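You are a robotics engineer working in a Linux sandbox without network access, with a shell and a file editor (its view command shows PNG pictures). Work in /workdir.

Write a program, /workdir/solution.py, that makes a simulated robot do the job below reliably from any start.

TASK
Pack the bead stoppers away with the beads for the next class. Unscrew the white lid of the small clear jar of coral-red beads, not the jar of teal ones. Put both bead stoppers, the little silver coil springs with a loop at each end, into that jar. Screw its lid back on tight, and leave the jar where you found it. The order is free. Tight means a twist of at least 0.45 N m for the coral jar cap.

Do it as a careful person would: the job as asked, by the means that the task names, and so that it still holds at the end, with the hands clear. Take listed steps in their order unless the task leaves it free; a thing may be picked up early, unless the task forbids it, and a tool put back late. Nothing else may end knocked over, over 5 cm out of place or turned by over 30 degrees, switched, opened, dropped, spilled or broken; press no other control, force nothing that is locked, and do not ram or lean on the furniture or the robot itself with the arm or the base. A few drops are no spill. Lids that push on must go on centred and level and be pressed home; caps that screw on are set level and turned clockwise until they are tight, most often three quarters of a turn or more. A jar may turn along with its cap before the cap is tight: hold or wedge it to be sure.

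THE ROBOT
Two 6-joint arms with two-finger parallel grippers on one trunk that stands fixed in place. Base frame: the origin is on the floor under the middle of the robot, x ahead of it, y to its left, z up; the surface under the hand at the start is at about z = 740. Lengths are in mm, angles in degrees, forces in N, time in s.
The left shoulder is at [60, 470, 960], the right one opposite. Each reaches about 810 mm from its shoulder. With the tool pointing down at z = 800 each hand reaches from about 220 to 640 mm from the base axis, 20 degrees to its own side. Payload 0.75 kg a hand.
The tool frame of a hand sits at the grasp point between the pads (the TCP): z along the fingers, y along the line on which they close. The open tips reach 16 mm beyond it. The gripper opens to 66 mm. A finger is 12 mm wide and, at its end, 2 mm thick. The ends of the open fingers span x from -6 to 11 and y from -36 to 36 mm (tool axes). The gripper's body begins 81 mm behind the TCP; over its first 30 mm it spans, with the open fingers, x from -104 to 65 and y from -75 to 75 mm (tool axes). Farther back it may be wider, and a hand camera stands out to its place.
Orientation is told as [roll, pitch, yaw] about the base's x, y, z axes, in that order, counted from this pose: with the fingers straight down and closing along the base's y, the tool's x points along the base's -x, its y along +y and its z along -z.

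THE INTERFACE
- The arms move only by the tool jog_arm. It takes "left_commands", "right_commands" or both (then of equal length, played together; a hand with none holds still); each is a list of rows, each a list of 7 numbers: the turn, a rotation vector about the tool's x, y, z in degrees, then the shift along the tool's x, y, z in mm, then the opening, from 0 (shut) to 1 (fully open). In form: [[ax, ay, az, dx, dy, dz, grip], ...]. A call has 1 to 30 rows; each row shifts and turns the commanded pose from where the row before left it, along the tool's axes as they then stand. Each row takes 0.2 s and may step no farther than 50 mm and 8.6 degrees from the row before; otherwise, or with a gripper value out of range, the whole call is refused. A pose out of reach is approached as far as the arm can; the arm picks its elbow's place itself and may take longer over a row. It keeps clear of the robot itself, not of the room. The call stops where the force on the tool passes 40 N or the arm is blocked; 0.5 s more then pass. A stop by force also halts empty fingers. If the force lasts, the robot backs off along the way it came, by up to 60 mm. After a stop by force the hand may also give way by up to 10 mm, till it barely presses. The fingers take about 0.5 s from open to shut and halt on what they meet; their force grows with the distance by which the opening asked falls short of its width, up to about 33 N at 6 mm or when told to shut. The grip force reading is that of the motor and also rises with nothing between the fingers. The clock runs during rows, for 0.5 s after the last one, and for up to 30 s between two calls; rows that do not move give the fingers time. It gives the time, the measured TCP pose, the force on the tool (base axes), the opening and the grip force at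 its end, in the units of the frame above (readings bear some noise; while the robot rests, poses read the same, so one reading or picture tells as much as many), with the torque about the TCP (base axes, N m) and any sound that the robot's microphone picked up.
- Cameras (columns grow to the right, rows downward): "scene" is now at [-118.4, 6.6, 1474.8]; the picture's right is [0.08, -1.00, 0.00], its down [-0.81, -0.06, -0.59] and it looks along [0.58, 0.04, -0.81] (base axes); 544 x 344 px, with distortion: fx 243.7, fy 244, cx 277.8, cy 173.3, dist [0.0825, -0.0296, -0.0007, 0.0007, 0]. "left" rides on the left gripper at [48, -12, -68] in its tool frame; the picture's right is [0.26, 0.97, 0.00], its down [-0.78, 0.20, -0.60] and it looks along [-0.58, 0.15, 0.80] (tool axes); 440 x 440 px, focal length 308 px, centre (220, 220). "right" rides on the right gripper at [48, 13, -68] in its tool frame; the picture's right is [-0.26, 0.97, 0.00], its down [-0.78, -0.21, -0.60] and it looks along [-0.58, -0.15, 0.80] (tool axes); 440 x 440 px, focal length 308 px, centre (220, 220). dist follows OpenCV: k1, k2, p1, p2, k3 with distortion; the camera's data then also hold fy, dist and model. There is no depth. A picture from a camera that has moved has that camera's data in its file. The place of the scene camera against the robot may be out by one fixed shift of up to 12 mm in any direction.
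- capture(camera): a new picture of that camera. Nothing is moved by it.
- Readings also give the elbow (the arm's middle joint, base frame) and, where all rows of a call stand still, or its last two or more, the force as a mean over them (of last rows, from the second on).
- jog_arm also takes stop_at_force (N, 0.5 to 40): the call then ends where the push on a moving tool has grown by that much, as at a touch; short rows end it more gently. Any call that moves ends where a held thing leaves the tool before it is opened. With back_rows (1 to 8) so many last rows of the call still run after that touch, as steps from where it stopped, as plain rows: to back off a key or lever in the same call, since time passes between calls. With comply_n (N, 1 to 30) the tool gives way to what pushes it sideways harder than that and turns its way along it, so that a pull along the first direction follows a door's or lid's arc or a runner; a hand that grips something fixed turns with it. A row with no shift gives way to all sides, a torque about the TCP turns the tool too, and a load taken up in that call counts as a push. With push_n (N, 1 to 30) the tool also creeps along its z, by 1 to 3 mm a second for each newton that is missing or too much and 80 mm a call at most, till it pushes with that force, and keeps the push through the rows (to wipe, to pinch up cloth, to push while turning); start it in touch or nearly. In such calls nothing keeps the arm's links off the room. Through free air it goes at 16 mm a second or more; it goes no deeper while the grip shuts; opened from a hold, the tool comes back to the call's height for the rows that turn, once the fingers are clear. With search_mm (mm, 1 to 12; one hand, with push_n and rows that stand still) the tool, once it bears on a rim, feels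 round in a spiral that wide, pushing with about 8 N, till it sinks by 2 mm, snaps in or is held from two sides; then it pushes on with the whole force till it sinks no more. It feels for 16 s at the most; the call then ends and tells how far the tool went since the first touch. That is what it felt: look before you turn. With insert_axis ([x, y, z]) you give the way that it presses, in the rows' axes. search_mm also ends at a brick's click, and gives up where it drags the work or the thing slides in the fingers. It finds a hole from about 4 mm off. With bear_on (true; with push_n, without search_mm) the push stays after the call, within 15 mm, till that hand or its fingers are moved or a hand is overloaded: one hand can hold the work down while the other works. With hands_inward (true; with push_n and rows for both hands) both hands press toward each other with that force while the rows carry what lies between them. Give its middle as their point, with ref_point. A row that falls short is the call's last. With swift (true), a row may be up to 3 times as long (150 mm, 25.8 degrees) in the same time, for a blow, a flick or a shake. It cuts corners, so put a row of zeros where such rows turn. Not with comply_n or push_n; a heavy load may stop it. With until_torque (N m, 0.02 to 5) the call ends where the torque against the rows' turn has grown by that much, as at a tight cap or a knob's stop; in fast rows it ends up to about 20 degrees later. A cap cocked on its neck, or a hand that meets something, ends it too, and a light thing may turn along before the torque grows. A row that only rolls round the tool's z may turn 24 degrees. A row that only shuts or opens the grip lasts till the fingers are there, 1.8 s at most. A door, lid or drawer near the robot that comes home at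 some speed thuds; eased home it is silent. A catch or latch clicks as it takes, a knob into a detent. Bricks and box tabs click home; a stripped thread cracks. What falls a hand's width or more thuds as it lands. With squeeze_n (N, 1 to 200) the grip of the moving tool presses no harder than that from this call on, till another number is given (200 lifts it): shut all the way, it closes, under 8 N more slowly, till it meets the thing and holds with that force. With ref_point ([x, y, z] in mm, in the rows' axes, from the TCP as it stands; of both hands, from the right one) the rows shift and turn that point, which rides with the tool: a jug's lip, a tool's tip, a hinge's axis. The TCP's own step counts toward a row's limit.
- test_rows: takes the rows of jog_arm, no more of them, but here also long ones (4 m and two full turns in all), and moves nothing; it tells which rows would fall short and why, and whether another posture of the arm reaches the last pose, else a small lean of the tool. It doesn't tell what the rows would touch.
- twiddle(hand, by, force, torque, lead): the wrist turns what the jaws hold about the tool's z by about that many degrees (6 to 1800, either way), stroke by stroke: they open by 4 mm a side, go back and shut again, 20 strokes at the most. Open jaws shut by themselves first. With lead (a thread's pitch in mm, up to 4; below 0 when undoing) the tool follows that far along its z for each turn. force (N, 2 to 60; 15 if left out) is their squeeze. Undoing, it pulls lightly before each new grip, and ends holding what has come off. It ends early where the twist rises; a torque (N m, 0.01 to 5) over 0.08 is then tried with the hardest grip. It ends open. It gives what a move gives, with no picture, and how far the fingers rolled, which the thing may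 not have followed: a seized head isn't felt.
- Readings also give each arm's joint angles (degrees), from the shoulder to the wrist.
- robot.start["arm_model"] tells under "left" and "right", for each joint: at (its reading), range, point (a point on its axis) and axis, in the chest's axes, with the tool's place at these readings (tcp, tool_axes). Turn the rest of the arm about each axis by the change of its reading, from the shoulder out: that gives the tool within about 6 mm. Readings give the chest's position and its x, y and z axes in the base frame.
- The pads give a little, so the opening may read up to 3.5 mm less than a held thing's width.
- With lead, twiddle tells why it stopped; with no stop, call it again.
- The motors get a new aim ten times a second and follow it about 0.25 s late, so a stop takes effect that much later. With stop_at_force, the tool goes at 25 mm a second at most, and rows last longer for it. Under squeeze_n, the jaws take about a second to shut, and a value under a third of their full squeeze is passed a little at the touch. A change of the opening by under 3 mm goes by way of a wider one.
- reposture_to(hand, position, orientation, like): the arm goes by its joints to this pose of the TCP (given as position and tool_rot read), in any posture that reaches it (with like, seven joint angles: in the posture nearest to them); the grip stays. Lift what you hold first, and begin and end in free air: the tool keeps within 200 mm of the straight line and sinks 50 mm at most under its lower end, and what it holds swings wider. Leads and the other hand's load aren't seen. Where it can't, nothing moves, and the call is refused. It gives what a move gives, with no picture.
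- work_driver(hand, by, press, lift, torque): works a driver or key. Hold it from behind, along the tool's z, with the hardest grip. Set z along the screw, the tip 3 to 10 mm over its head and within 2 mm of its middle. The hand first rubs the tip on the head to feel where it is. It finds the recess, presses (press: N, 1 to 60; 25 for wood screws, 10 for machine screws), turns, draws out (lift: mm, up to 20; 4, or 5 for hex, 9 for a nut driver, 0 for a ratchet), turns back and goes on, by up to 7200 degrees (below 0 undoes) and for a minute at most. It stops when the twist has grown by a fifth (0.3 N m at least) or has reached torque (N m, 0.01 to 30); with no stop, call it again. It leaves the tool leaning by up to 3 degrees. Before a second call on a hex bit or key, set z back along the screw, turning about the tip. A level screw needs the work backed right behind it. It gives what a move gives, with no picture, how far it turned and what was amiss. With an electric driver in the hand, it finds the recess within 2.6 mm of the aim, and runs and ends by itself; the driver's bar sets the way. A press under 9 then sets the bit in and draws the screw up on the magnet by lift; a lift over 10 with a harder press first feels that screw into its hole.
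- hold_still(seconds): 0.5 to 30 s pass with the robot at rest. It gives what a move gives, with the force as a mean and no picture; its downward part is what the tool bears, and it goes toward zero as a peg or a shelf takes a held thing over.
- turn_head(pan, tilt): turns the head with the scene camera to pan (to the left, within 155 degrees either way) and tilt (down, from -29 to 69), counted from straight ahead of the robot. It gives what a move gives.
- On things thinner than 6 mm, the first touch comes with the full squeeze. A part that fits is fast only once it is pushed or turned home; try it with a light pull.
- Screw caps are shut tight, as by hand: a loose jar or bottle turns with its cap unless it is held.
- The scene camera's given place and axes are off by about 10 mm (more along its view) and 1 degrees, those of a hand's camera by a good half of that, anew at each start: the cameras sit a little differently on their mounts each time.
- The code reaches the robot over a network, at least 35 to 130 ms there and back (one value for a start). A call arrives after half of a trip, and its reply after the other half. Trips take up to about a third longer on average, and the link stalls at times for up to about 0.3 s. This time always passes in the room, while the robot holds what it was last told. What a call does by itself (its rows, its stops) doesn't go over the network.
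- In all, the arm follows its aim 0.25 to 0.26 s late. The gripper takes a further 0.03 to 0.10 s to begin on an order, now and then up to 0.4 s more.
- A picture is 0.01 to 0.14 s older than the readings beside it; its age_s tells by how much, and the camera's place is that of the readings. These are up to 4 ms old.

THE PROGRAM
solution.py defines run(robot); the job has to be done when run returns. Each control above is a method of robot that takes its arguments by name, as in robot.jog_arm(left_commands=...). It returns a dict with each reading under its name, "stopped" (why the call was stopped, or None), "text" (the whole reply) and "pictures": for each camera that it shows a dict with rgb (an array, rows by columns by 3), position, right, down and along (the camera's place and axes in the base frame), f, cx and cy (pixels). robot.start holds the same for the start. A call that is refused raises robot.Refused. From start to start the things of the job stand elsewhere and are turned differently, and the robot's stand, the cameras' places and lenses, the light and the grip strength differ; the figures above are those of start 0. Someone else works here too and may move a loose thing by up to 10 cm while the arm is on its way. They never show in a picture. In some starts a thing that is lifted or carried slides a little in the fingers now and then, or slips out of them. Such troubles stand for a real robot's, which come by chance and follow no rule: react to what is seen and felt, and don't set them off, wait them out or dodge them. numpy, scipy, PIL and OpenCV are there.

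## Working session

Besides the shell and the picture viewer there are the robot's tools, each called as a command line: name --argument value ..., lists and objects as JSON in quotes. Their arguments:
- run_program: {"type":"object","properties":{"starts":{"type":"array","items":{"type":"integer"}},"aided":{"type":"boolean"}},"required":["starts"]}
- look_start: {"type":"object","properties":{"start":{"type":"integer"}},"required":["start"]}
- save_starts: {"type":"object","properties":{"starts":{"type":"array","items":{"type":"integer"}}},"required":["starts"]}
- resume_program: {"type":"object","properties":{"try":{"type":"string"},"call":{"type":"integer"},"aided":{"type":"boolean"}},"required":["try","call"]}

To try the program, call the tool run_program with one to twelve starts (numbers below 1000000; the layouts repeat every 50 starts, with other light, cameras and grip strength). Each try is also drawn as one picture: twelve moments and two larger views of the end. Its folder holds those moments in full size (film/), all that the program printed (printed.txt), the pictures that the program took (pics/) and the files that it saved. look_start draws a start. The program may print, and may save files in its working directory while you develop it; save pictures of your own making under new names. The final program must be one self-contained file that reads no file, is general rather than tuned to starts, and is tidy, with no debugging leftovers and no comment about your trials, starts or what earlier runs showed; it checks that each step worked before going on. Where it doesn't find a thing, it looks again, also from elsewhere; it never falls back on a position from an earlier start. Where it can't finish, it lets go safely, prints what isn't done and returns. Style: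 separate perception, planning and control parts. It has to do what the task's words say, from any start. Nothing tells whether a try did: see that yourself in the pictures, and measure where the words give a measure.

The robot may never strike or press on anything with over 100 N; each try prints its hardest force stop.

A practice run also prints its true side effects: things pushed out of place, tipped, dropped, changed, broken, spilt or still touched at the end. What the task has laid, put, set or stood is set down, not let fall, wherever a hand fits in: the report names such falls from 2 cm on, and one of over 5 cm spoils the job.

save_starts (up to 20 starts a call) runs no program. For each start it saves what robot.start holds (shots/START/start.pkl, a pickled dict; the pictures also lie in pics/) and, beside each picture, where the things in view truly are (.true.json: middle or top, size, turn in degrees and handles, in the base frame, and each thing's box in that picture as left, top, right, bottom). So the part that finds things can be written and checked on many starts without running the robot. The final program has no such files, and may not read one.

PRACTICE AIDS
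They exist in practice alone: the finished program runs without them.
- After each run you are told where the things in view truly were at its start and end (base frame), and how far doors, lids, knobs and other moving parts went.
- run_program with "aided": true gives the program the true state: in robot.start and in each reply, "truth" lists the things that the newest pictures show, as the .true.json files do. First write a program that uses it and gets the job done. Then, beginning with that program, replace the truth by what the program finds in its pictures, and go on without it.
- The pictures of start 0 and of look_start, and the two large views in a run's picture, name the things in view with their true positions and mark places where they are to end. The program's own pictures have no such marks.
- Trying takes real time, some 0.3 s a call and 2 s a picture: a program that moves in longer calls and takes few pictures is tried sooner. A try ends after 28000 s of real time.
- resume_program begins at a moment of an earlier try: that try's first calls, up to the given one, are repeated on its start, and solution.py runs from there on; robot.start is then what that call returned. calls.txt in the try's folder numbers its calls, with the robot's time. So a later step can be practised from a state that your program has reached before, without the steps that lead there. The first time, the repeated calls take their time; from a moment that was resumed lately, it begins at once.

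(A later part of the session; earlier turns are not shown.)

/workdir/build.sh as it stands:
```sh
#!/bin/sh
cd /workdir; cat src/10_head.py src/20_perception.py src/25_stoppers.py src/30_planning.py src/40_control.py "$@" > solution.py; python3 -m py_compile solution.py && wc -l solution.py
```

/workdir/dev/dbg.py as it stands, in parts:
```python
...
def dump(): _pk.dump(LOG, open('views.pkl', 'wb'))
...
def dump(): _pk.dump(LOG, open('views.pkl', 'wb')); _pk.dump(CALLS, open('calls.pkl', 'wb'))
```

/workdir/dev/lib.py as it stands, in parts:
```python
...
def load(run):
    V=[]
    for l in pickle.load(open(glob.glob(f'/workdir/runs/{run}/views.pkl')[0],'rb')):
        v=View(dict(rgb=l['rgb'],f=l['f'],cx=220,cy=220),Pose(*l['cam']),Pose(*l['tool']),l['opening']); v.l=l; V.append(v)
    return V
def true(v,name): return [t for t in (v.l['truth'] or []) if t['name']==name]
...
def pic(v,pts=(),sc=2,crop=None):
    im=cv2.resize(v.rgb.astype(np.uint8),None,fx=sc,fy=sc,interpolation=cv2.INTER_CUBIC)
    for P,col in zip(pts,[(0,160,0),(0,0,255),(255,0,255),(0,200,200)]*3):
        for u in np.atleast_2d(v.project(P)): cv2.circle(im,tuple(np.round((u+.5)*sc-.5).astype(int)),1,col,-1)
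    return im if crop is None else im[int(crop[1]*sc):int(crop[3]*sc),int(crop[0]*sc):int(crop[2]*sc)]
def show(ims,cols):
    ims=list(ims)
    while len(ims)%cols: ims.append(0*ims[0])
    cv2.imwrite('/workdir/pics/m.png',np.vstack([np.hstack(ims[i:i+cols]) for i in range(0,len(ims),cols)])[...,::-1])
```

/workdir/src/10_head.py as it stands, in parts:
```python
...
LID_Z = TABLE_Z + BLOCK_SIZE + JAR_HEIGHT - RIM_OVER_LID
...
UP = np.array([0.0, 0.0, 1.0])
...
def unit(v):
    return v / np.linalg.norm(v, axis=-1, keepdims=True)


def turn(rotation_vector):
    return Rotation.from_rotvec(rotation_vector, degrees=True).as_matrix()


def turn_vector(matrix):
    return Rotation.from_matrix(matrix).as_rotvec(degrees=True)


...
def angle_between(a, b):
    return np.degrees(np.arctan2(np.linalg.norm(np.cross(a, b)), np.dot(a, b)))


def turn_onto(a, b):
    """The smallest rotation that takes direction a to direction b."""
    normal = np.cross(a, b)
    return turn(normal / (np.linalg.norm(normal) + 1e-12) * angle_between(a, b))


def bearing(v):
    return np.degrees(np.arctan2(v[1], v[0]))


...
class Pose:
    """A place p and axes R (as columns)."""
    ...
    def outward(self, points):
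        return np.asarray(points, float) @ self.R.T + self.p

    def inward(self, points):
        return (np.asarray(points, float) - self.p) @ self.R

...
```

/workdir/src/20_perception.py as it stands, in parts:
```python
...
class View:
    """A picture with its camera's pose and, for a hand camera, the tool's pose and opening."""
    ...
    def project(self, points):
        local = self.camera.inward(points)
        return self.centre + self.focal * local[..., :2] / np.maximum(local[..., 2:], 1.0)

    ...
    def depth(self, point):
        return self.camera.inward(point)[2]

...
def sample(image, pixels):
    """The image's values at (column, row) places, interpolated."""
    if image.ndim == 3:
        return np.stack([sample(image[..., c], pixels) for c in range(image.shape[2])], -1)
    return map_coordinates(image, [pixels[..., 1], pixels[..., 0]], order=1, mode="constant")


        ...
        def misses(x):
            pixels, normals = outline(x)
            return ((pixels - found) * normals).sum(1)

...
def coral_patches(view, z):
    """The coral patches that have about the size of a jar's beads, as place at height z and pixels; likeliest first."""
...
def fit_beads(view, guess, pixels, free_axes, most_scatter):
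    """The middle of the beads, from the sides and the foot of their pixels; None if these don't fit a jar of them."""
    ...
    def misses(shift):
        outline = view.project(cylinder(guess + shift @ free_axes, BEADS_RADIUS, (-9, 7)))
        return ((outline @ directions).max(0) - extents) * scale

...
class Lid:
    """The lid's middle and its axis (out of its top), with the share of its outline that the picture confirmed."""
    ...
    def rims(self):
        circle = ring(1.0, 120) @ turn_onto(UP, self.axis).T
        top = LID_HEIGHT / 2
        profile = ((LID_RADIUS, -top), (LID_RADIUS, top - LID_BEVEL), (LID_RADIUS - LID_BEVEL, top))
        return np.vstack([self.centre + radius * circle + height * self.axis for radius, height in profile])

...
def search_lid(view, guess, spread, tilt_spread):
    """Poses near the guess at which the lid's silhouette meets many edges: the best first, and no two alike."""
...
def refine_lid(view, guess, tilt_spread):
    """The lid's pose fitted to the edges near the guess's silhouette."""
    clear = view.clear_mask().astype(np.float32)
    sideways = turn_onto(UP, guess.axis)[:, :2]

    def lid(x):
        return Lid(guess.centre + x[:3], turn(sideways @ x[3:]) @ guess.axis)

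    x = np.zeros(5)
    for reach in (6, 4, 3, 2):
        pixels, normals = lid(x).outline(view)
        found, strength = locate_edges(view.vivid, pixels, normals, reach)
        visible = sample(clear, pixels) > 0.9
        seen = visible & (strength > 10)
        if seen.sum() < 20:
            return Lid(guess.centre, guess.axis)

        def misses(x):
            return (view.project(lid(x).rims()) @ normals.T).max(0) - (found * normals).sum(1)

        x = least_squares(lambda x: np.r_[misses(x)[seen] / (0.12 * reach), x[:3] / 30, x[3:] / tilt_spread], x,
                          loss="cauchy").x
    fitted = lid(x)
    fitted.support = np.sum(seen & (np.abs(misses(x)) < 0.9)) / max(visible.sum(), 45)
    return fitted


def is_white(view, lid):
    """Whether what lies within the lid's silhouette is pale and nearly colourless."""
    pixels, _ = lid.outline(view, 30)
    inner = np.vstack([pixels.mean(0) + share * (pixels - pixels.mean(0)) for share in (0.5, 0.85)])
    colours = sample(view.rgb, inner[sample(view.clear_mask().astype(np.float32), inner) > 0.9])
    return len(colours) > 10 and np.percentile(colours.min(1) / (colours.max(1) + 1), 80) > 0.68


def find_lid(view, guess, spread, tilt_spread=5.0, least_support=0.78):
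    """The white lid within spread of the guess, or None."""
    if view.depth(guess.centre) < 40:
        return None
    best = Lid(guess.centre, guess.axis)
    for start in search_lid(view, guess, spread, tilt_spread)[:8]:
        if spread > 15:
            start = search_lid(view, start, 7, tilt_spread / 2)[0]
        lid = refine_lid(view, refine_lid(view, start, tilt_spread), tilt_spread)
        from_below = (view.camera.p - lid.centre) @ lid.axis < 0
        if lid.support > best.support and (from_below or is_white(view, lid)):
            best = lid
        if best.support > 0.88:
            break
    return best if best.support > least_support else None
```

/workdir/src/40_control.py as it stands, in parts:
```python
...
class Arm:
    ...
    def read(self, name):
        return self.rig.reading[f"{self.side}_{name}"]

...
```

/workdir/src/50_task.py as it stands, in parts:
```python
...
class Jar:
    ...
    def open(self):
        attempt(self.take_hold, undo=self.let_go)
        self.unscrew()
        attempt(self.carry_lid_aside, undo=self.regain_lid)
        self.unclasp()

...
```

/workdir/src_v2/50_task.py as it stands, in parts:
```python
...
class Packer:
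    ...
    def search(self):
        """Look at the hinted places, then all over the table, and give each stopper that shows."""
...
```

```bash
cd /workdir/dev; cat mk_lidset.py t_lidset.py t_lids.py; ls -d ../runs/*/ | sed 's/.*runs\///; s/_.*//' | uniq -c | tr '\n' ' '; ls ../runs/031_start87 ../runs/031_start87/pics | head -30
```

```text
from lib import *
import re
S=[]
for d in sorted(glob.glob('/workdir/runs/01[46]_start*')):
    run=d.split('/')[-1]; V=load(run); T=open(d+'/trace.txt').read().split('\n')
    for n,l in enumerate(T):
        m=re.match(r'\d+ (see_lid|lid_over_seat) .*lid\[([^]]*)\] ax\[([^]]*)\] s([0-9.]+) op \S+ v(\d+)',l)
        if not m: continue
        c=np.array(m[2].split(),float); a=np.array(m[3].split(),float)/57.3; i=int(m[5])
        mouth=any(' mark_mouth' in x for x in T[n+1:n+3])
        lid=Lid(c,np.r_[a,np.sqrt(1-a@a)],float(m[4]))
        if mouth and ' mark_mouth' in T[n+2]:
            v=V[i-1]; b=locate_beads(v,np.r_[c[:2],LID_Z-53],150)
            fits=[refine_lid(v,g,4) for dz in (-8,0,8) for g in search_lid(v,Lid(b+UP*(53+dz)),8)[:4]]
            f=max(fits,key=lambda f:f.support); S.append((run,i-1,'front',v,refine_lid(v,f,4)))
            print(run,'front',f.centre,round(f.support,2),f.centre-b,f.axis*57)
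        if run=='016_start16' and mouth:
            v=V[i]
            g=min((Lid(v.camera.p+v.ray(px)*dd) for px in ([230,48] if i==8 else [196,48],) for dd in ([128] if i==8 else [86])),key=lambda x:0)
            fits=[refine_lid(v,x,6) for t in itertools.product((-5,0,5),repeat=2) for x in search_lid(v,Lid(g.centre,turn([*t,0])@UP),12)[:3]]
            lid=refine_lid(v,max(fits,key=lambda f:f.support),6); print('true',i,lid.centre,lid.axis*57,lid.support)
        S.append((run,i,'mouth' if mouth else 'seat' if m[1]!='see_lid' else V[i].l['side'],V[i],lid))
pickle.dump([(r,i,k,v.l,l.centre,l.axis,l.support) for r,i,k,v,l in S],open('lidset.pkl','wb'))
for k in ('front','mouth','left','right','seat'):
    s=np.array([x[4].support for x in S if x[2]==k]); print(k,len(s),np.round(np.percentile(s,[0,5,25,50])*100))
from lib import *
import multiprocessing as mp
cv2.setNumThreads(1)
S=pickle.load(open('lidset.pkl','rb'))
def one(k):
    r,i,kind,l,c,a,s=S[k]; rng=np.random.default_rng(k); out=[]
    v=View(dict(rgb=l['rgb'],f=l['f'],cx=220,cy=220),Pose(*l['cam']),Pose(*l['tool']),l['opening'])
    for rep in range(3 if kind in('front','mouth') else 1):
        sp,ts={'front':(25,5),'mouth':(25,5),'seat':(12,3)}.get(kind,(25,5) if v.depth(c)>125 else (10,5))
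        g=Lid(c+unit(rng.normal(size=3))*sp*rng.uniform(.3,.95),turn(rng.normal(size=3)*(2.5 if kind!='seat' else 1))@a)
        t=time.time(); f=find_lid(v,g,sp,ts,0.68 if kind=='seat' else 0.78); t=time.time()-t
        res='none' if f is None else 'ok' if np.linalg.norm(f.centre-c)<1.5+0.015*v.depth(c) else 'FALSE'
        out.append((kind,res,t,r,i,f and round(float(f.support),2),f and np.round(f.centre-c,1).tolist()))
    return out
idx=[k for k in range(len(S)) if S[k][2] in ('front','mouth') or k%2==0]
R=sum(mp.Pool(2).map(one,idx),[])
for k in ('front','mouth','left','right','seat'):
    x=[r for r in R if r[0]==k]; print(k,len(x),{n:sum(r[1]==n for r in x) for n in('ok','none','FALSE')},'%.2fs'%np.mean([r[2] for r in x]))
for r in R:
    if r[1]!='ok': print(r[:2],r[3:])
from lib import *
import os,re
from multiprocessing import Pool
def cases():
    out=[]
    for d in sorted(glob.glob('/workdir/runs/0[12][178]_start*')):
        run=os.path.basename(d)
        if run<'017' or not os.path.exists(d+'/views.pkl'): continue
        V=load(run)
        for line in open(d+'/trace.txt'):
            m=re.match(r'\d+ (lid_over_seat|see_lid|find|lid_in_hand) (?:lid\[[^\]]*\] ax\[[^\]]*\] s0.00 )?lid\[([^\]]*)\] ax\[[^\]]*\] s([\d.]+).*? v(\d+)',line)
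            if not m: continue
            v=V[int(m[4])]; c=np.array(m[2].split(),float)
            if m[1]=='lid_in_hand': c=v.tool.outward(c)
            kind=m[1]+' '+v.l['side']+(' side' if v.tool.R[2,2]>-0.3 else '')
            out.append((run,int(m[4]),kind,c,float(m[3]),v))
    return out
def job(a):
    run,i,kind,g,s,v=a; rng=np.random.default_rng(i); sp=35 if 'find' in kind else 25 if i%3==0 else 12
    l=find_lid(v,Lid(g+rng.uniform(-1,1,3)*sp*0.4),sp,5,0.5)
    return (np.full(3,99.),0) if l is None else (v.camera.R.T@(l.centre-g),l.support)
if __name__=='__main__':
    C=cases(); print(len(C))
    with Pool(2) as p: R=p.map(job,C)
    for kind in sorted({c[2] for c in C}):
        K=[k for k,c in enumerate(C) if c[2]==kind]
        d=np.array([R[k][0] for k in K])
        print(kind,len(K),'old',(100*np.percentile([C[k][4] for k in K],[0,5,50])).round(),'new',(100*np.percentile([R[k][1] for k in K],[0,5,50])).round(),'median shift',np.median(d,0).round(2),'p95',np.percentile(np.abs(d),95,0))
    for c,r in zip(C,R):
        if np.linalg.norm(r[0]/[1,1,2])>1.5 and 'find' not in c[2] or r[1]<0.8 and 'over' not in c[2] or r[1]<0.74: print(c[:3],c[4],r)
      1 004       2 005       2 006       1 007       2 008       2 009       1 010       3 011       6 012       1 013       6 014       1 015      12 016       4 017      12 018       1 019       1 020      12 021       1 022      12 023       6 024      12 025       6 026       4 027       4 028       2 029       3 030      12 031 ../runs/031_start87:
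calls.pkl
calls.txt
film
film.png
pics
printed.txt
solution.py
trace.txt
views.pkl

../runs/031_start87/pics:
000_left.json
000_left.png
000_right.json
000_right.png
000_scene.json
000_scene.png
003_left.json
003_left.png
004_scene.json
004_scene.png
008_left.json
008_left.png
012_left.json
012_left.png
014_left.json
014_left.png
018_left.json
018_left.png
```

```bash
cd /workdir/dev; cat > mk_lidset2.py <<'E'
from lib import *
import re,os
S=[]
for d in sorted(glob.glob('/workdir/runs/0[23]*_start*')):
    run=d.split('/')[-1]
    if run[:3] not in ('021','023','025','026','030','031') or not os.path.exists(d+'/views.pkl'): continue
    if run in ('031_start83',): continue
    V=load(run); T=open(d+'/trace.txt').read().split('\n')
    for n,l in enumerate(T):
        m=re.match(r'\d+ (lid_over_seat|see_lid|find|lid_in_hand) (?:lid\[[^\]]*\] ax\[[^\]]*\] s0.00 )?lid\[([^\]]*)\] ax\[([^\]]*)\] s([\d.]+).*? v(\d+)',l)
        if m:
            v=V[int(m[5])]; c=np.array(m[2].split(),float); a=np.array(m[3].split(),float)/57.3; a=np.r_[a,np.sqrt(1-a@a)]
            if float(m[4])==0: continue
            if m[1]=='lid_in_hand': c=v.tool.outward(c); a=v.tool.R@(a*[1,1,-1])
            if m[1]=='find':
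                fits=[refine_lid(v,refine_lid(v,g,5),5) for g in search_lid(v,Lid(c),25,5)[:6]]
                f=max(fits,key=lambda f:f.support); c,a=f.centre,f.axis
            kind=m[1]+' '+v.l['side']+(' side' if v.tool.R[2,2]>-0.3 else '')
            S.append((run,int(m[5]),kind,{k:x for k,x in v.l.items()},c,a,float(m[4])))
        m=re.match(r'\d+ inspect  \[([^\]]*)\].*? v(\d+)',l)
        if m and n%2:
            v=V[int(m[2])]; S.append((run,int(m[2]),'open',v.l,np.array(m[1].split(),float)+UP*53,UP,0))
pickle.dump(S,open('lidset2.pkl','wb'))
import collections; print(collections.Counter(s[2] for s in S))
for k in sorted({s[2] for s in S}):
    x=[s for s in S if s[2]==k]; print(k,'tilt',np.percentile([angle_between(s[5],UP) for s in x],[50,95,100]),'support',100*np.percentile([s[6] for s in x],[0,5,50]),'z',np.percentile([s[4][2] for s in x],[0,5,95,100]))
E
time python3 mk_lidset2.py; head -30 ../runs/031_start88/trace.txt | cut -c1-200
```

```text
Counter({'see_lid right': 346, 'see_lid left side': 319, 'lid_over_seat left side': 319, 'open': 162, 'see_lid left': 130, 'lid_in_hand right': 121, 'find left': 76})
find left tilt [2.2 5.  5.8] support [88. 92. 97.] z [860.5 862.4 876.5 880.8]
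lid_in_hand right tilt [1.1 2.1 2.5] support [92. 96. 99.] z [870.2 871.3 900.2 904. ]
lid_over_seat left side tilt [0.7 1.9 6. ] support [76. 80. 87.] z [862.6 867.  892.3 898.9]
open tilt [0. 0. 0.] support [0. 0. 0.] z [862.5 864.1 872.2 875.6]
see_lid left tilt [0.5 1.5 2.9] support [80.  86.9 98. ] z [862.2 863.3 876.  879.4]
see_lid left side tilt [0.2 2.1 6.1] support [79. 93. 98.] z [861.1 862.9 878.5 881.2]
see_lid right tilt [1.  3.2 5.1] support [89. 93. 99.] z [866.5 867.6 871.1 873.7]
    reposture left 0.0 -> 0.8 moved [0.  0.4 0.1 0.  0.1 0. ]
    reposture right 0.8 -> 1.8 moved [ 0.   0.1  0.  -0.1 -0.   0. ]
2 note st[482.9  19.4 744.7] h225 s0.19 st[437.9  65.4 744.7] h90 s0.17 op 66.0/65.9 v0  
33 find lid[ 441.4 -207.3  871.6] ax[-0. -0.] s0.88 op 66.0/65.9 v5  
   l settle<4 n1 miss[-1.3 -0.2 -1.7] q[54.2 80.7] 
   l settle<8 n1 miss[ 0.7 -0.1 -0.8] q[55. 79.] 
42 see_lid lid[ 443.6 -203.3  871.6] ax[-1.4 -1.1] s0.99 op 66.0/65.9 v7  
42 go_beside lid[ 444.2 -202.8  871.9] ax[-0. -0.] s0.99 op 66.0/65.9 v7  
48 see_lid lid[ 452.4 -194.9  868. ] ax[-3.8  0.1] s0.99 op 66.0/65.9 v8  
   twist -0.07 0.1
   r settle<2.0 n2 miss[-0.9 -0.1 -1.6] q[26.  84.6] 
53 see_lid lid[ 449.6 -194.6  868.8] ax[0.6 0. ] s1.00 op 66.0/65.9 v9  
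   r settle<1.2 n2 miss[-0.1 -0.2  0.8] q[26.6 84. ] 
58 see_lid lid[ 450.  -194.7  868.7] ax[0.4 0.3] s0.98 op 66.0/65.9 v10  
   r settle<1.2 n3 miss[ 0.6 -0.1 -0.2] q[28.  85.5] 
65 grip_lid lid[ 450.  -194.7  868.7] ax[0.4 0.3] s0.98 op 66.0/59.1 v10  
   r settle<2 n1 miss[-0.1 -0.4 -1.1] q[27.6 85.3] 
   r settle<1.5 n1 miss[ 0.4  0.5 -1.3] q[27.5 85.6] 
70 shift  op 66.0/59.1 v10  
   l settle<3 n0 miss[-0.7  0.2 -1.3] q[43.2 60.7] 
84 see_lid lid[ 429.8 -192.8  872.1] ax[-1.3 -0.2] s0.98 op 66.0/65.9 v12  
94 see_lid lid[ 430.9 -191.4  871.5] ax[ 0.1 -0.2] s0.84 op 66.0/65.9 v15  
98 mark_mouth  op 66.0/65.9 v15  
   l settle<4 n1 miss[-0.   0.2 -0.9] q[51.2 86.9] 
   l settle<8 n0 miss[-1.8  5.7  0.9] q[51.2 86.9] 
103 see_lid lid[ 430.5 -191.2  872.1] ax[ 0. -0.] s0.99 op 66.0/65.9 v17  
103 go_beside lid[ 430.5 -191.2  872.2] ax[ 0. -0.] s0.99 op 66.0/65.9 v17  
   l settle<2.0 n2 miss[ 0.6  0.  -0.2] q[60.9 67.1] 
108 see_lid lid[ 432.1 -190.6  872. ] ax[0.  0.1] s0.97 op 66.0/65.9 v18  
   l settle<1.5 n2 miss[-0.2  0.  -1.4] q[66.2 56.4] 
real	1m40.454s
user	1m35.178s
sys	0m4.294s
```

```bash
cd /workdir/dev; python3 - <<'E'
from lib import *
A=load('031_start83');B=load('031_start87');C=load('031_start88')
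ims=[]
for v,c in [(A[1],(450,-200,869)),(A[2],(450,-200,869)),(B[5],(450,-150,869)),(B[14],(450,-150,869)),(C[1],(450,-200,869)),(C[3],(450,-200,869)),(C[13],(431,-191,869)),(C[15],(431,-191,869))]:
    u=v.project(np.array(c,float)); h=int(50*308/v.depth(np.array(c,float)))
    im=np.pad(v.rgb.astype(np.uint8),((200,200),(200,200),(0,0)))[int(u[1])+200-h:int(u[1])+200+h,int(u[0])+200-h:int(u[0])+200+h]
    ims.append(cv2.resize(im,(380,380),interpolation=cv2.INTER_CUBIC))
show(ims,4)
E
```

```text
(no output)
```

View /workdir/pics/m.png

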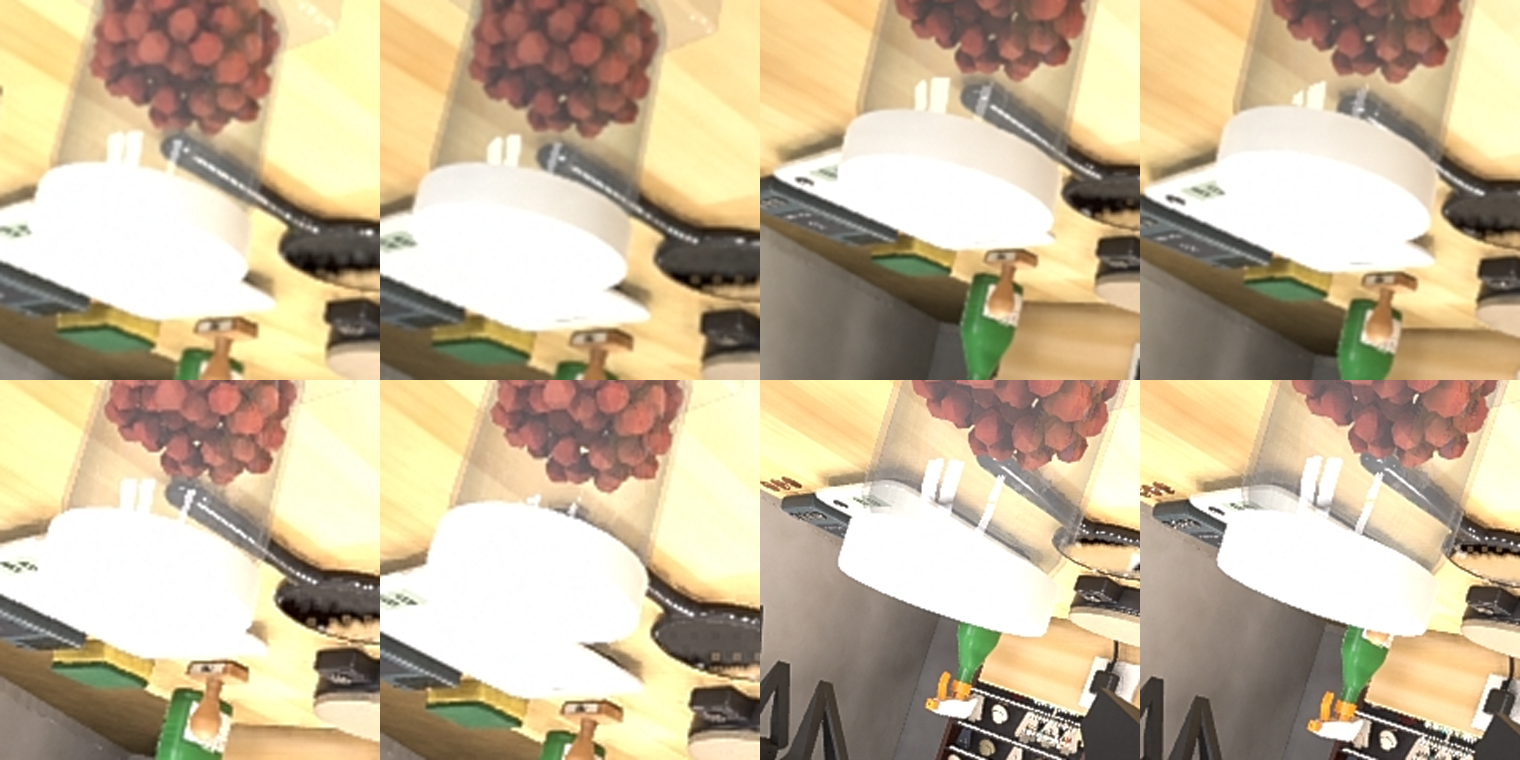

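```bash
cd /workdir/dev; cat > t_find.py <<'E'
from lib import *
import re,os
R=[]
for d in sorted(glob.glob('/workdir/runs/0[123]*_start*')):
    run=d.split('/')[-1]
    if run[:3] not in ('018','021','023','025','031') or not os.path.exists(d+'/views.pkl'): continue
    V=load(run); T=open(d+'/trace.txt').read()
    v=V[1]; t=true(v,'coral jar cap') or true(v,'coral bead jar')
    if not t: continue
    tc=np.r_[t[0]['centre'][:2],LID_Z]
    g=tc-UP*53
    near=[p for p in coral_patches(v,g[2]) if np.linalg.norm(p[0]-g)<150]
    p=max(near,key=lambda p:len(p[1]))
    a=fit_beads(v,*p,np.eye(3)[:2],3.0); b=fit_beads(v,*p,np.eye(3),3.0)
    L=lambda pat:[(np.array(m[1].split(),float),int(m[2])) for m in re.finditer(pat+r' lid\[([^\]]*)\].*? v(\d+)',T)]
    side=L('go_beside'); 
    mm=re.search(r'see_lid lid\[([^\]]*)\] ax\[([^\]]*)\].*? v(\d+).*\n(?:   .*\n)*\d+ mark_mouth',T)
    if not side or not mm or len(side)<2: print(run,'skip',a-g,b-g); continue
    i=int(mm[3]); mouth=np.array(mm[1].split(),float)
    ll=V[i+1].l['lean']; s2=[s for s in side if s[1]>i][0]; ls=V[s2[1]+1].l['lean']
    ax=np.array(mm[2].split(),float)/57.3; lm=turn_onto(np.r_[ax,1],UP)@V[i].l['lean']
    mouth=V[i].tool.p+turn_onto(np.r_[ax,1],UP)@(mouth-V[i].tool.p)
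    R.append(np.r_[(a-side[0][0])[:2],(b-side[0][0])[:2],b[2]-g[2],mouth-s2[0],turn_vector(lm@ls.T)[:2],turn_vector(ls)[:2],(side[0][0]-tc)])
R=np.array(R); print(len(R))
for n,c in zip('ax ay bx by bz mx my mz dlx dly lx ly sx sy sz'.split(),R.T): print(n,np.percentile(c,[0,5,50,95,100]),'sd %.1f'%c.std())
E
python3 t_find.py
```

```text
031_start83 skip [  2.4 -20.9   0. ] [ -4.2 -10.7   8.8]
031_start87 skip [-1.   3.1  0. ] [ 2.2 -0.5 -5.7]
58
ax [-44.9 -35.1   1.   27.9  43.7] sd 18.6
ay [-30.  -24.6  -1.5  16.8  32.6] sd 12.7
bx [-41.  -32.2   1.7  29.3  45.3] sd 18.5
by [-27.5 -21.6  -0.7  13.4  30.7] sd 11.1
bz [-13.2 -10.1  -0.8   4.5   9.3] sd 4.6
mx [-20.6 -14.7   1.2  15.6  26.5] sd 9.8
my [-15.7 -10.7  -0.4   7.7  13.1] sd 5.4
mz [-4.3 -2.5 -0.4  0.9  1.9] sd 1.1
dlx [-1.3 -0.6  0.4  1.1  1.4] sd 0.5
dly [-1.4 -1.3 -0.1  1.3  3.4] sd 1.0
lx [-2.7 -2.4  0.2  2.7  2.7] sd 1.6
ly [-4.9 -4.1  0.3  5.2  5.3] sd 2.6
sx [-35.  -26.8  -1.8  28.7  39.3] sd 16.1
sy [-20.3 -15.1  -0.5  16.5  24.7] sd 9.8
sz [-7.3 -6.4  1.9  8.8 10.8] sd 4.7
```

```bash
cd /workdir/dev; cat > t_find.py <<'E'
from lib import *
import re,os
R=[]
for d in sorted(glob.glob('/workdir/runs/0[123]*_start*')):
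    run=d.split('/')[-1]
    if run[:3] not in ('018','021','023','025','031') or not os.path.exists(d+'/views.pkl'): continue
    V=load(run); T=open(d+'/trace.txt').read()
    v=V[1]; t=true(v,'coral jar cap') or true(v,'coral bead jar')
    if not t: continue
    tc=np.r_[t[0]['centre'][:2],LID_Z]
    g=tc-UP*53
    near=[p for p in coral_patches(v,g[2]) if np.linalg.norm(p[0]-g)<150]
    p=max(near,key=lambda p:len(p[1]))
    a=fit_beads(v,*p,np.eye(3)[:2],3.0); b=fit_beads(v,*p,np.eye(3),3.0)
    L=lambda pat:[(np.array(m[1].split(),float),int(m[2])) for m in re.finditer(pat+r' lid\[([^\]]*)\].*? v(\d+)',T)]
    side=L('go_beside'); f=L('find')[0][0]
    mm=re.search(r'see_lid lid\[([^\]]*)\] ax\[([^\]]*)\].*? v(\d+).*\n(?:   .*\n)*\d+ mark_mouth',T)
    if not side or not mm or len(side)<2: continue
    i=int(mm[3]); mouth=np.array(mm[1].split(),float)
    s2=[s for s in side if s[1]>i][0]
    hold=[s for s in L('see_lid') if s[1]>s2[1] and V[s[1]].l['side']=='left'][2][0]
    rg=[s for s in L('see_lid') if V[s[1]].l['side']=='right'][0][0]
    ax=np.array(mm[2].split(),float)/57.3
    mouth=V[i].tool.p+turn_onto(np.r_[ax,1],UP)@(mouth-V[i].tool.p)
    Q=turn(UP*bearing(tc-[60,470,0]))
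    s=side[0][0]
    R.append(np.r_[((a-s)@Q)[:2],((b-s)@Q)[:2],((f-s)@Q)[:2],((tc-s)@Q)[:2],((mouth-s2[0])@Q)[:2],((mouth-hold)@Q)[:2],((hold-tc)@Q)[:2],(f-rg)[:2],(s-rg)[:2],(a-rg)[:2],(tc-rg)[:2]])
R=np.array(R); print(len(R))
for n,c in zip([a+' '+b for a in 'beads2-side beads3-side lid-side true-side mouth-side mouth-hold hold-true lid-right side-right beads-right true-right'.split() for b in ('along','across')],R.T): print(n,np.percentile(c,[0,5,50,95,100]),'sd %.1f'%c.std())
E
python3 t_find.py
```

```text
58
beads2-side along [-16.6 -14.9   2.4  16.5  22. ] sd 9.7
beads2-side across [-47.5 -32.1   0.7  28.4  53.4] sd 20.3
beads3-side along [-11.2  -8.7   0.7  13.7  15.5] sd 7.1
beads3-side across [-47.5 -31.1   1.4  28.3  54. ] sd 20.3
lid-side along [-7.7 -4.6  1.2  6.7  9.8] sd 3.5
lid-side across [-34.8 -21.8  -1.6  21.8  44.4] sd 15.5
true-side along [-3.6 -2.6  0.6  3.4  4.9] sd 1.8
true-side across [-45.1 -33.6   1.9  29.8  40.3] sd 18.8
mouth-side along [-3.7 -2.   0.9  4.4  6.8] sd 2.1
mouth-side across [-25.9 -14.7   0.9  16.3  29.5] sd 10.9
mouth-hold along [-4.6 -2.7  0.1  4.   6.9] sd 2.2
mouth-hold across [-17.5  -9.8  -0.4  11.2  21.3] sd 7.4
hold-true along [-20.3 -19.4  -0.6   3.6   5.1] sd 7.5
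hold-true across [-32.8 -28.7  -2.7  26.3  36.1] sd 15.6
lid-right along [-12.8 -11.1  -1.7   8.3  10. ] sd 6.4
lid-right across [-18.9 -13.4  -1.4  11.3  15.9] sd 8.0
side-right along [-42.2 -27.6  -1.   28.5  37.2] sd 17.4
side-right across [-20.1 -16.4  -0.5  16.8  24.5] sd 9.7
beads-right along [-11.8  -7.7  -2.9   1.9   4.9] sd 3.3
beads-right across [-25.7 -16.   -1.7  18.4  23.5] sd 11.5
true-right along [-7.6 -6.8 -0.6  4.   5.1] sd 3.1
true-right across [-10.6  -8.4  -0.4   7.   11.5] sd 5.0
```

```bash
cd /workdir; cp -r src src_v6; python3 - <<'E'
p='src/20_perception.py'; s=open(p).read()
s=s.replace("""    fitted = lid(x)
    fitted.support = np.sum(seen & (np.abs(misses(x)) < 0.9)) / max(visible.sum(), 45)
    return fitted""","""    fitted, confirmed = lid(x), seen & (np.abs(misses(x)) < 0.9)
    white_on_white = visible & ~confirmed & (sample(view.rgb, pixels + normals).min(1) > 225)
    fitted.support = confirmed.sum() / max(visible.sum() - 0.7 * white_on_white.sum(), 45)
    return fitted""")
s=s.replace("""        from_below = (view.camera.p - lid.centre) @ lid.axis < 0
        if lid.support > best.support and (from_below or is_white(view, lid)):""","""        near = (np.linalg.norm(lid.centre - guess.centre) < 2 * spread + 5 and
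                angle_between(lid.axis, guess.axis) < 2 * tilt_spread + 3)
        from_below = (view.camera.p - lid.centre) @ lid.axis < 0
        if near and lid.support > best.support and (from_below or is_white(view, lid)):""")
open(p,'w').write(s)
E
cd dev; cat > t_hard.py <<'E'
from lib import *
A=load('031_start83');B=load('031_start87');C=load('031_start88')
ims=[]
for v,c,ts in [(A[1],(452,-220,869),5),(A[2],(452,-220,869),5),(B[5],(448,-150,868),2),(B[14],(448,-150,868),2),(C[1],(441,-207,871),5),(C[3],(441,-207,871),5),(C[13],(431,-191,871),2),(C[14],(431,-191,871),2)]:
    c=np.array(c,float); l=find_lid(v,Lid(c),30,ts,0.5)
    print(l and (l.centre,l.axis[:2]*57.3,round(l.support,2)))
    u=v.project(c); h=int(50*308/v.depth(c))
    im=pic(v,[l.rims()[::3]] if l else [],sc=3)
    im=np.pad(im,((600,600),(600,600),(0,0)))[3*(int(u[1])+200-h):3*(int(u[1])+200+h),3*(int(u[0])+200-h):3*(int(u[0])+200+h)]
    ims.append(cv2.resize(im,(380,380),interpolation=cv2.INTER_AREA))
show(ims,4)
E
python3 t_hard.py
```

```text
(array([ 429.2, -183.1,  893.6]), array([-4.9,  5. ]), np.float64(0.66))
(array([ 439.7, -204.9,  894. ]), array([-2.9,  1.4]), np.float64(0.72))
(array([ 463.8, -167.3,  867.5]), array([ 0.7, -4.9]), np.float64(0.79))
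(array([ 451.5, -155. ,  875.5]), array([ 0.9, -0.8]), np.float64(0.74))
(array([ 428.6, -185.3,  884.1]), array([-4.4,  2.1]), np.float64(0.67))
(array([ 443.5, -205.4,  872.6]), array([-3.6, -1.1]), np.float64(0.87))
(array([ 431.3, -191.4,  871.7]), array([-0.1, -0. ]), np.float64(0.85))
(array([ 430.9, -190.9,  870.7]), array([ 0.1, -0.3]), np.float64(0.85))
```

View /workdir/pics/m.png

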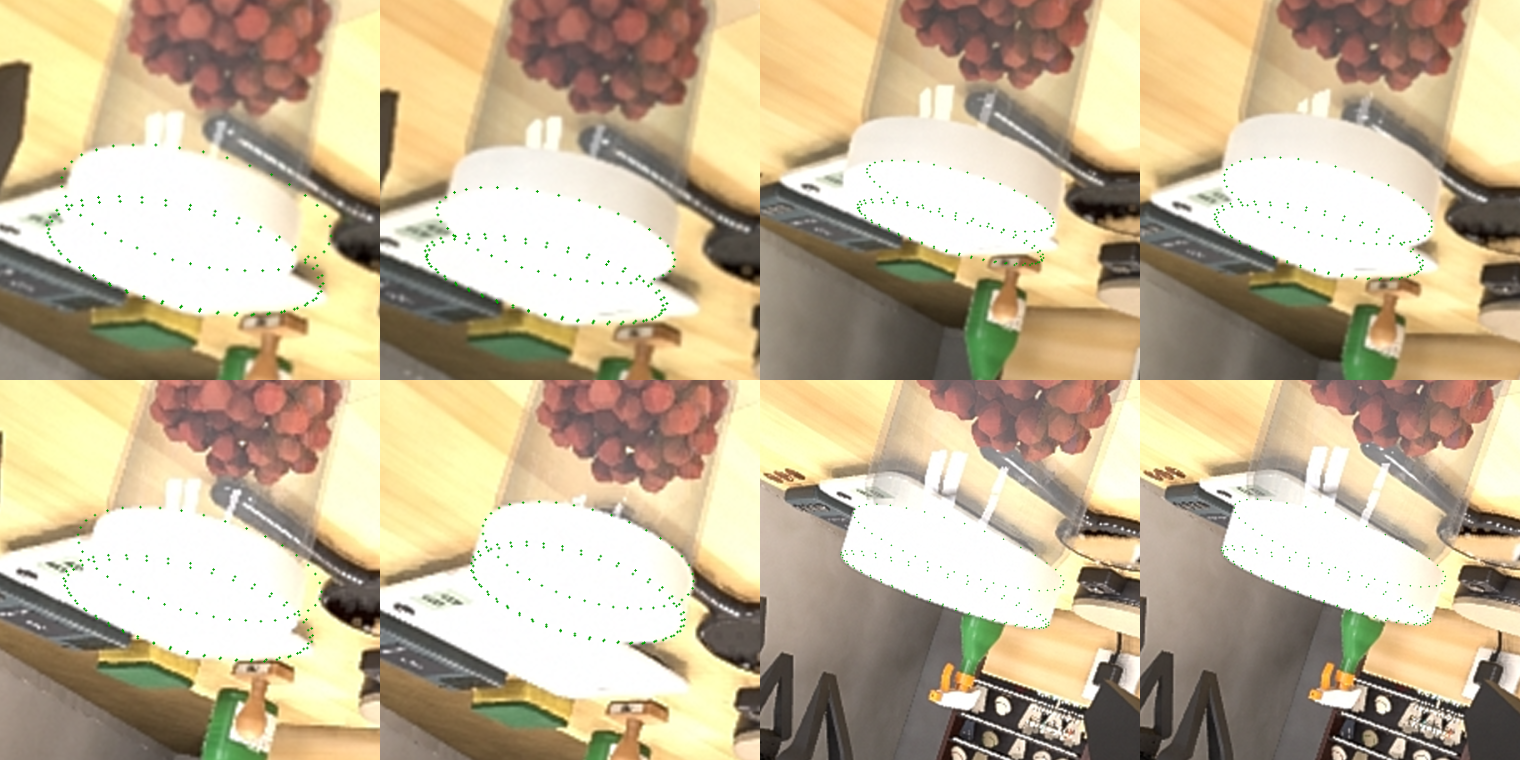

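```bash
cd /workdir/dev; cat > t_near.py <<'E'
from lib import *
import re,os,collections
S=pickle.load(open('lidset2.pkl','rb'))
G=collections.defaultdict(list)
for r,i,k,l,c,a,s in S:
    if k!='see_lid left': continue
    v=View(dict(rgb=l['rgb'],f=l['f'],cx=220,cy=220),Pose(*l['cam']),Pose(*l['tool']),l['opening']); v.l=l
    t=true(v,'coral jar cap')[0]['centre']; z=v.tool.inward(c)[2]
    dep=np.degrees(np.arcsin(unit(v.camera.p-c)[2]))
    G[(round(t[0]/50)*50,round(t[1]/50)*50,'near' if z<78 else 'far')].append((s,dep,r,i,v,c))
ims=[]
for k in sorted(G):
    x=sorted(G[k],key=lambda e:e[0]); print(k,len(x),'dep %.0f..%.0f'%(min(e[1] for e in x),max(e[1] for e in x)),[e[0] for e in x][:7],x[0][2:4])
    if k[2]=='near':
        im=x[0][4].rgb.astype(np.uint8)[:260,20:420].copy(); cv2.putText(im,f"{k[:2]} {x[0][0]}",(5,250),0,.6,(255,255,0),2); ims.append(im)
show(ims,3)
E
python3 t_near.py
```

```text
(350, -200, 'far') 7 dep 14..21 [0.89, 0.94, 0.97, 0.98, 0.98, 0.99, 1.0] ('021_start51', 5)
(350, -200, 'near') 7 dep 20..25 [0.8, 0.81, 0.88, 0.9, 0.94, 0.96, 0.99] ('021_start51', 8)
(350, -150, 'far') 11 dep 22..27 [0.91, 0.96, 0.98, 0.98, 0.98, 0.98, 0.98] ('023_start50', 5)
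(350, -150, 'near') 11 dep 27..31 [0.94, 0.96, 0.96, 0.97, 0.98, 0.98, 0.98] ('021_start53', 6)
(350, -100, 'far') 3 dep 25..26 [0.97, 0.99, 1.0] ('021_start57', 5)
(350, -100, 'near') 3 dep 30..30 [0.98, 0.99, 0.99] ('021_start57', 6)
(400, -200, 'far') 6 dep 5..11 [0.92, 0.93, 0.93, 0.93, 0.97, 1.0] ('026_start70', 12)
(400, -200, 'near') 6 dep 11..15 [0.83, 0.86, 0.92, 0.97, 0.98, 0.99] ('030_start70', 13)
(400, -150, 'far') 10 dep 25..28 [0.86, 0.97, 0.98, 0.98, 0.99, 0.99, 1.0] ('023_start59', 5)
(400, -150, 'near') 10 dep 30..35 [0.96, 0.97, 0.97, 0.98, 0.98, 0.98, 0.98] ('023_start62', 6)
(400, -100, 'far') 6 dep 25..29 [0.97, 0.98, 0.99, 0.99, 0.99, 0.99] ('030_start82', 75)
(400, -100, 'near') 6 dep 30..35 [0.96, 0.97, 0.98, 0.98, 0.99, 0.99] ('021_start52', 6)
(450, -200, 'far') 15 dep 2..9 [0.89, 0.93, 0.96, 0.97, 0.98, 0.98, 0.98] ('021_start58', 8)
(450, -200, 'near') 19 dep 4..14 [0.84, 0.9, 0.91, 0.92, 0.93, 0.93, 0.93] ('031_start88', 15)
(450, -150, 'far') 4 dep 15..20 [0.8, 0.91, 0.92, 0.97] ('030_start81', 71)
(450, -150, 'near') 4 dep 21..24 [0.96, 0.98, 0.99, 1.0] ('031_start104', 6)
(450, -100, 'far') 1 dep 25..25 [0.99] ('025_start68', 5)
(450, -100, 'near') 1 dep 30..30 [0.99] ('025_start68', 6)
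```

View /workdir/pics/m.png

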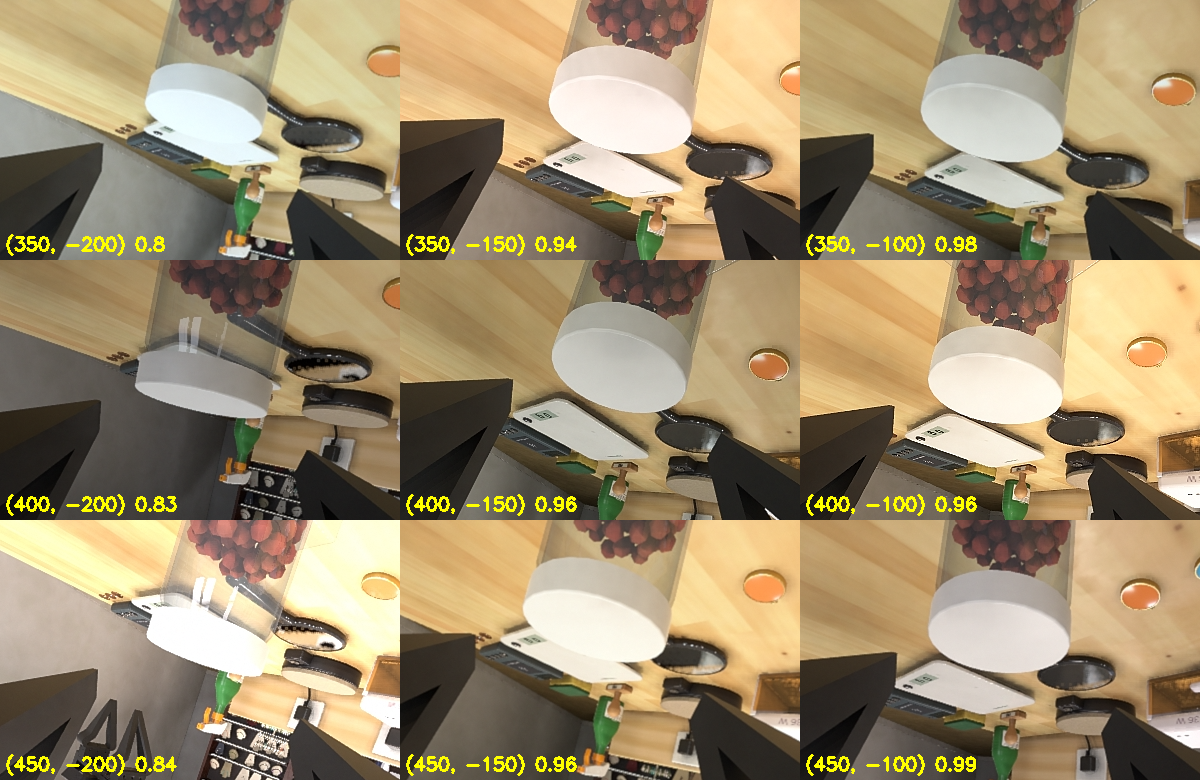

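```bash
cd /workdir; python3 - <<'E'
p='src/20_perception.py'; s=open(p).read()
old=s[s.index("def find_lid("):]
new='''def find_lid(view, guess, spread, tilt_spread=5.0, height_spread=np.inf, least_support=0.78):
    """The white lid within about those spreads of the guess, or None."""
    def near(lid):
        off = lid.centre - guess.centre
        return (np.linalg.norm(off) < 2 * spread + 5 and abs(off[2]) < height_spread and
                angle_between(lid.axis, guess.axis) < 2 * tilt_spread + 3)

    if view.depth(guess.centre) < 40:
        return None
    best = Lid(guess.centre, guess.axis)
    for start in list(filter(near, search_lid(view, guess, spread, tilt_spread)))[:8]:
        if spread > 15:
            start = next(filter(near, search_lid(view, start, 7, tilt_spread / 2)), start)
        lid = refine_lid(view, refine_lid(view, start, tilt_spread), tilt_spread)
        from_below = (view.camera.p - lid.centre) @ lid.axis < 0
        if near(lid) and lid.support > best.support and (from_below or is_white(view, lid)):
            best = lid
        if best.support > 0.88:
            break
    return best if best.support > least_support else None
'''
s=s.replace(old,new); open(p,'w').write(s)
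E
cd dev; cat > t_over.py <<'E'
from lib import *
import multiprocessing as mp, collections
cv2.setNumThreads(1)
if len(sys.argv)>1: exec(open(sys.argv[1]).read())
S=[s for s in pickle.load(open('lidset2.pkl','rb')) if s[2]=='see_lid left']
def one(k):
    r,i,kind,l,c,a,s=S[k]; rng=np.random.default_rng(k); out=[]
    v=View(dict(rgb=l['rgb'],f=l['f'],cx=220,cy=220),Pose(*l['cam']),Pose(*l['tool']),l['opening'])
    dep=np.degrees(np.arcsin(unit(v.camera.p-c)[2])); near=v.tool.inward(c)[2]<78
    if dep>25.5: return []
    top=sample(v.rgb,v.project(c+UP*5.7)[None])[0]
    for gain in (1.0, 1.08*255/top.min(), 1.3*255/top.min()):
        w=View(dict(rgb=np.clip(l['rgb']*gain,0,255),f=l['f'],cx=220,cy=220),v.camera,v.tool,v.opening)
        al=unit((c-v.camera.p)*[1,1,0])
        g=Lid(c+al*rng.uniform(-8,8)+np.cross(al,UP)*rng.uniform(-22,22)+UP*rng.uniform(-3,3),turn(rng.normal(size=3)*1.0)@a)
        t=time.time(); f=find_lid(w,g,25,2,7,least_support=0.6); t=time.time()-t
        res='none' if f is None or f.support<0.78 else 'ok' if np.linalg.norm(f.centre-c)<3 else 'FALSE'
        out.append(('near' if near else 'far',res,t,r,i,round(gain,2),f and round(float(f.support),2),f and np.round(f.centre-c,1).tolist(),round(dep)))
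    return out
R=sum(mp.Pool(2).map(one,range(len(S))),[])
for k in ('near','far'):
    x=[r for r in R if r[0]==k]; print(k,len(x),dict(collections.Counter(r[1] for r in x)),'%.2fs'%np.mean([r[2] for r in x]))
for r in R:
    if r[1]!='ok': print(r[:2],*r[3:])
E
time python3 t_over.py
```

```text
near 108 {'ok': 104, 'none': 3, 'FALSE': 1} 0.82s
far 144 {'ok': 139, 'none': 4, 'FALSE': 1} 0.60s
('far', 'none') 021_start54 14 1.27 0.75 [9.3, -15.0, 2.7] 19
('far', 'none') 021_start54 14 1.52 None None 19
('near', 'none') 025_start66 9 1.32 0.76 [-0.1, 0.1, -0.9] 9
('near', 'FALSE') 025_start74 6 1.36 0.78 [11.4, -14.1, 1.1] 21
('near', 'none') 025_start74 6 1.64 0.7 [-0.5, 1.6, 1.7] 21
('far', 'none') 026_start69 69 1.3 None None 24
('far', 'FALSE') 031_start104 5 1.14 0.82 [8.3, -12.5, 2.9] 20
('far', 'none') 031_start104 5 1.37 0.66 [-3.7, 5.7, 5.2] 20
('near', 'none') 031_start89 6 1.25 0.77 [0.1, -0.3, 0.3] 20
real	1m38.327s
user	2m48.090s
sys	0m7.424s
```

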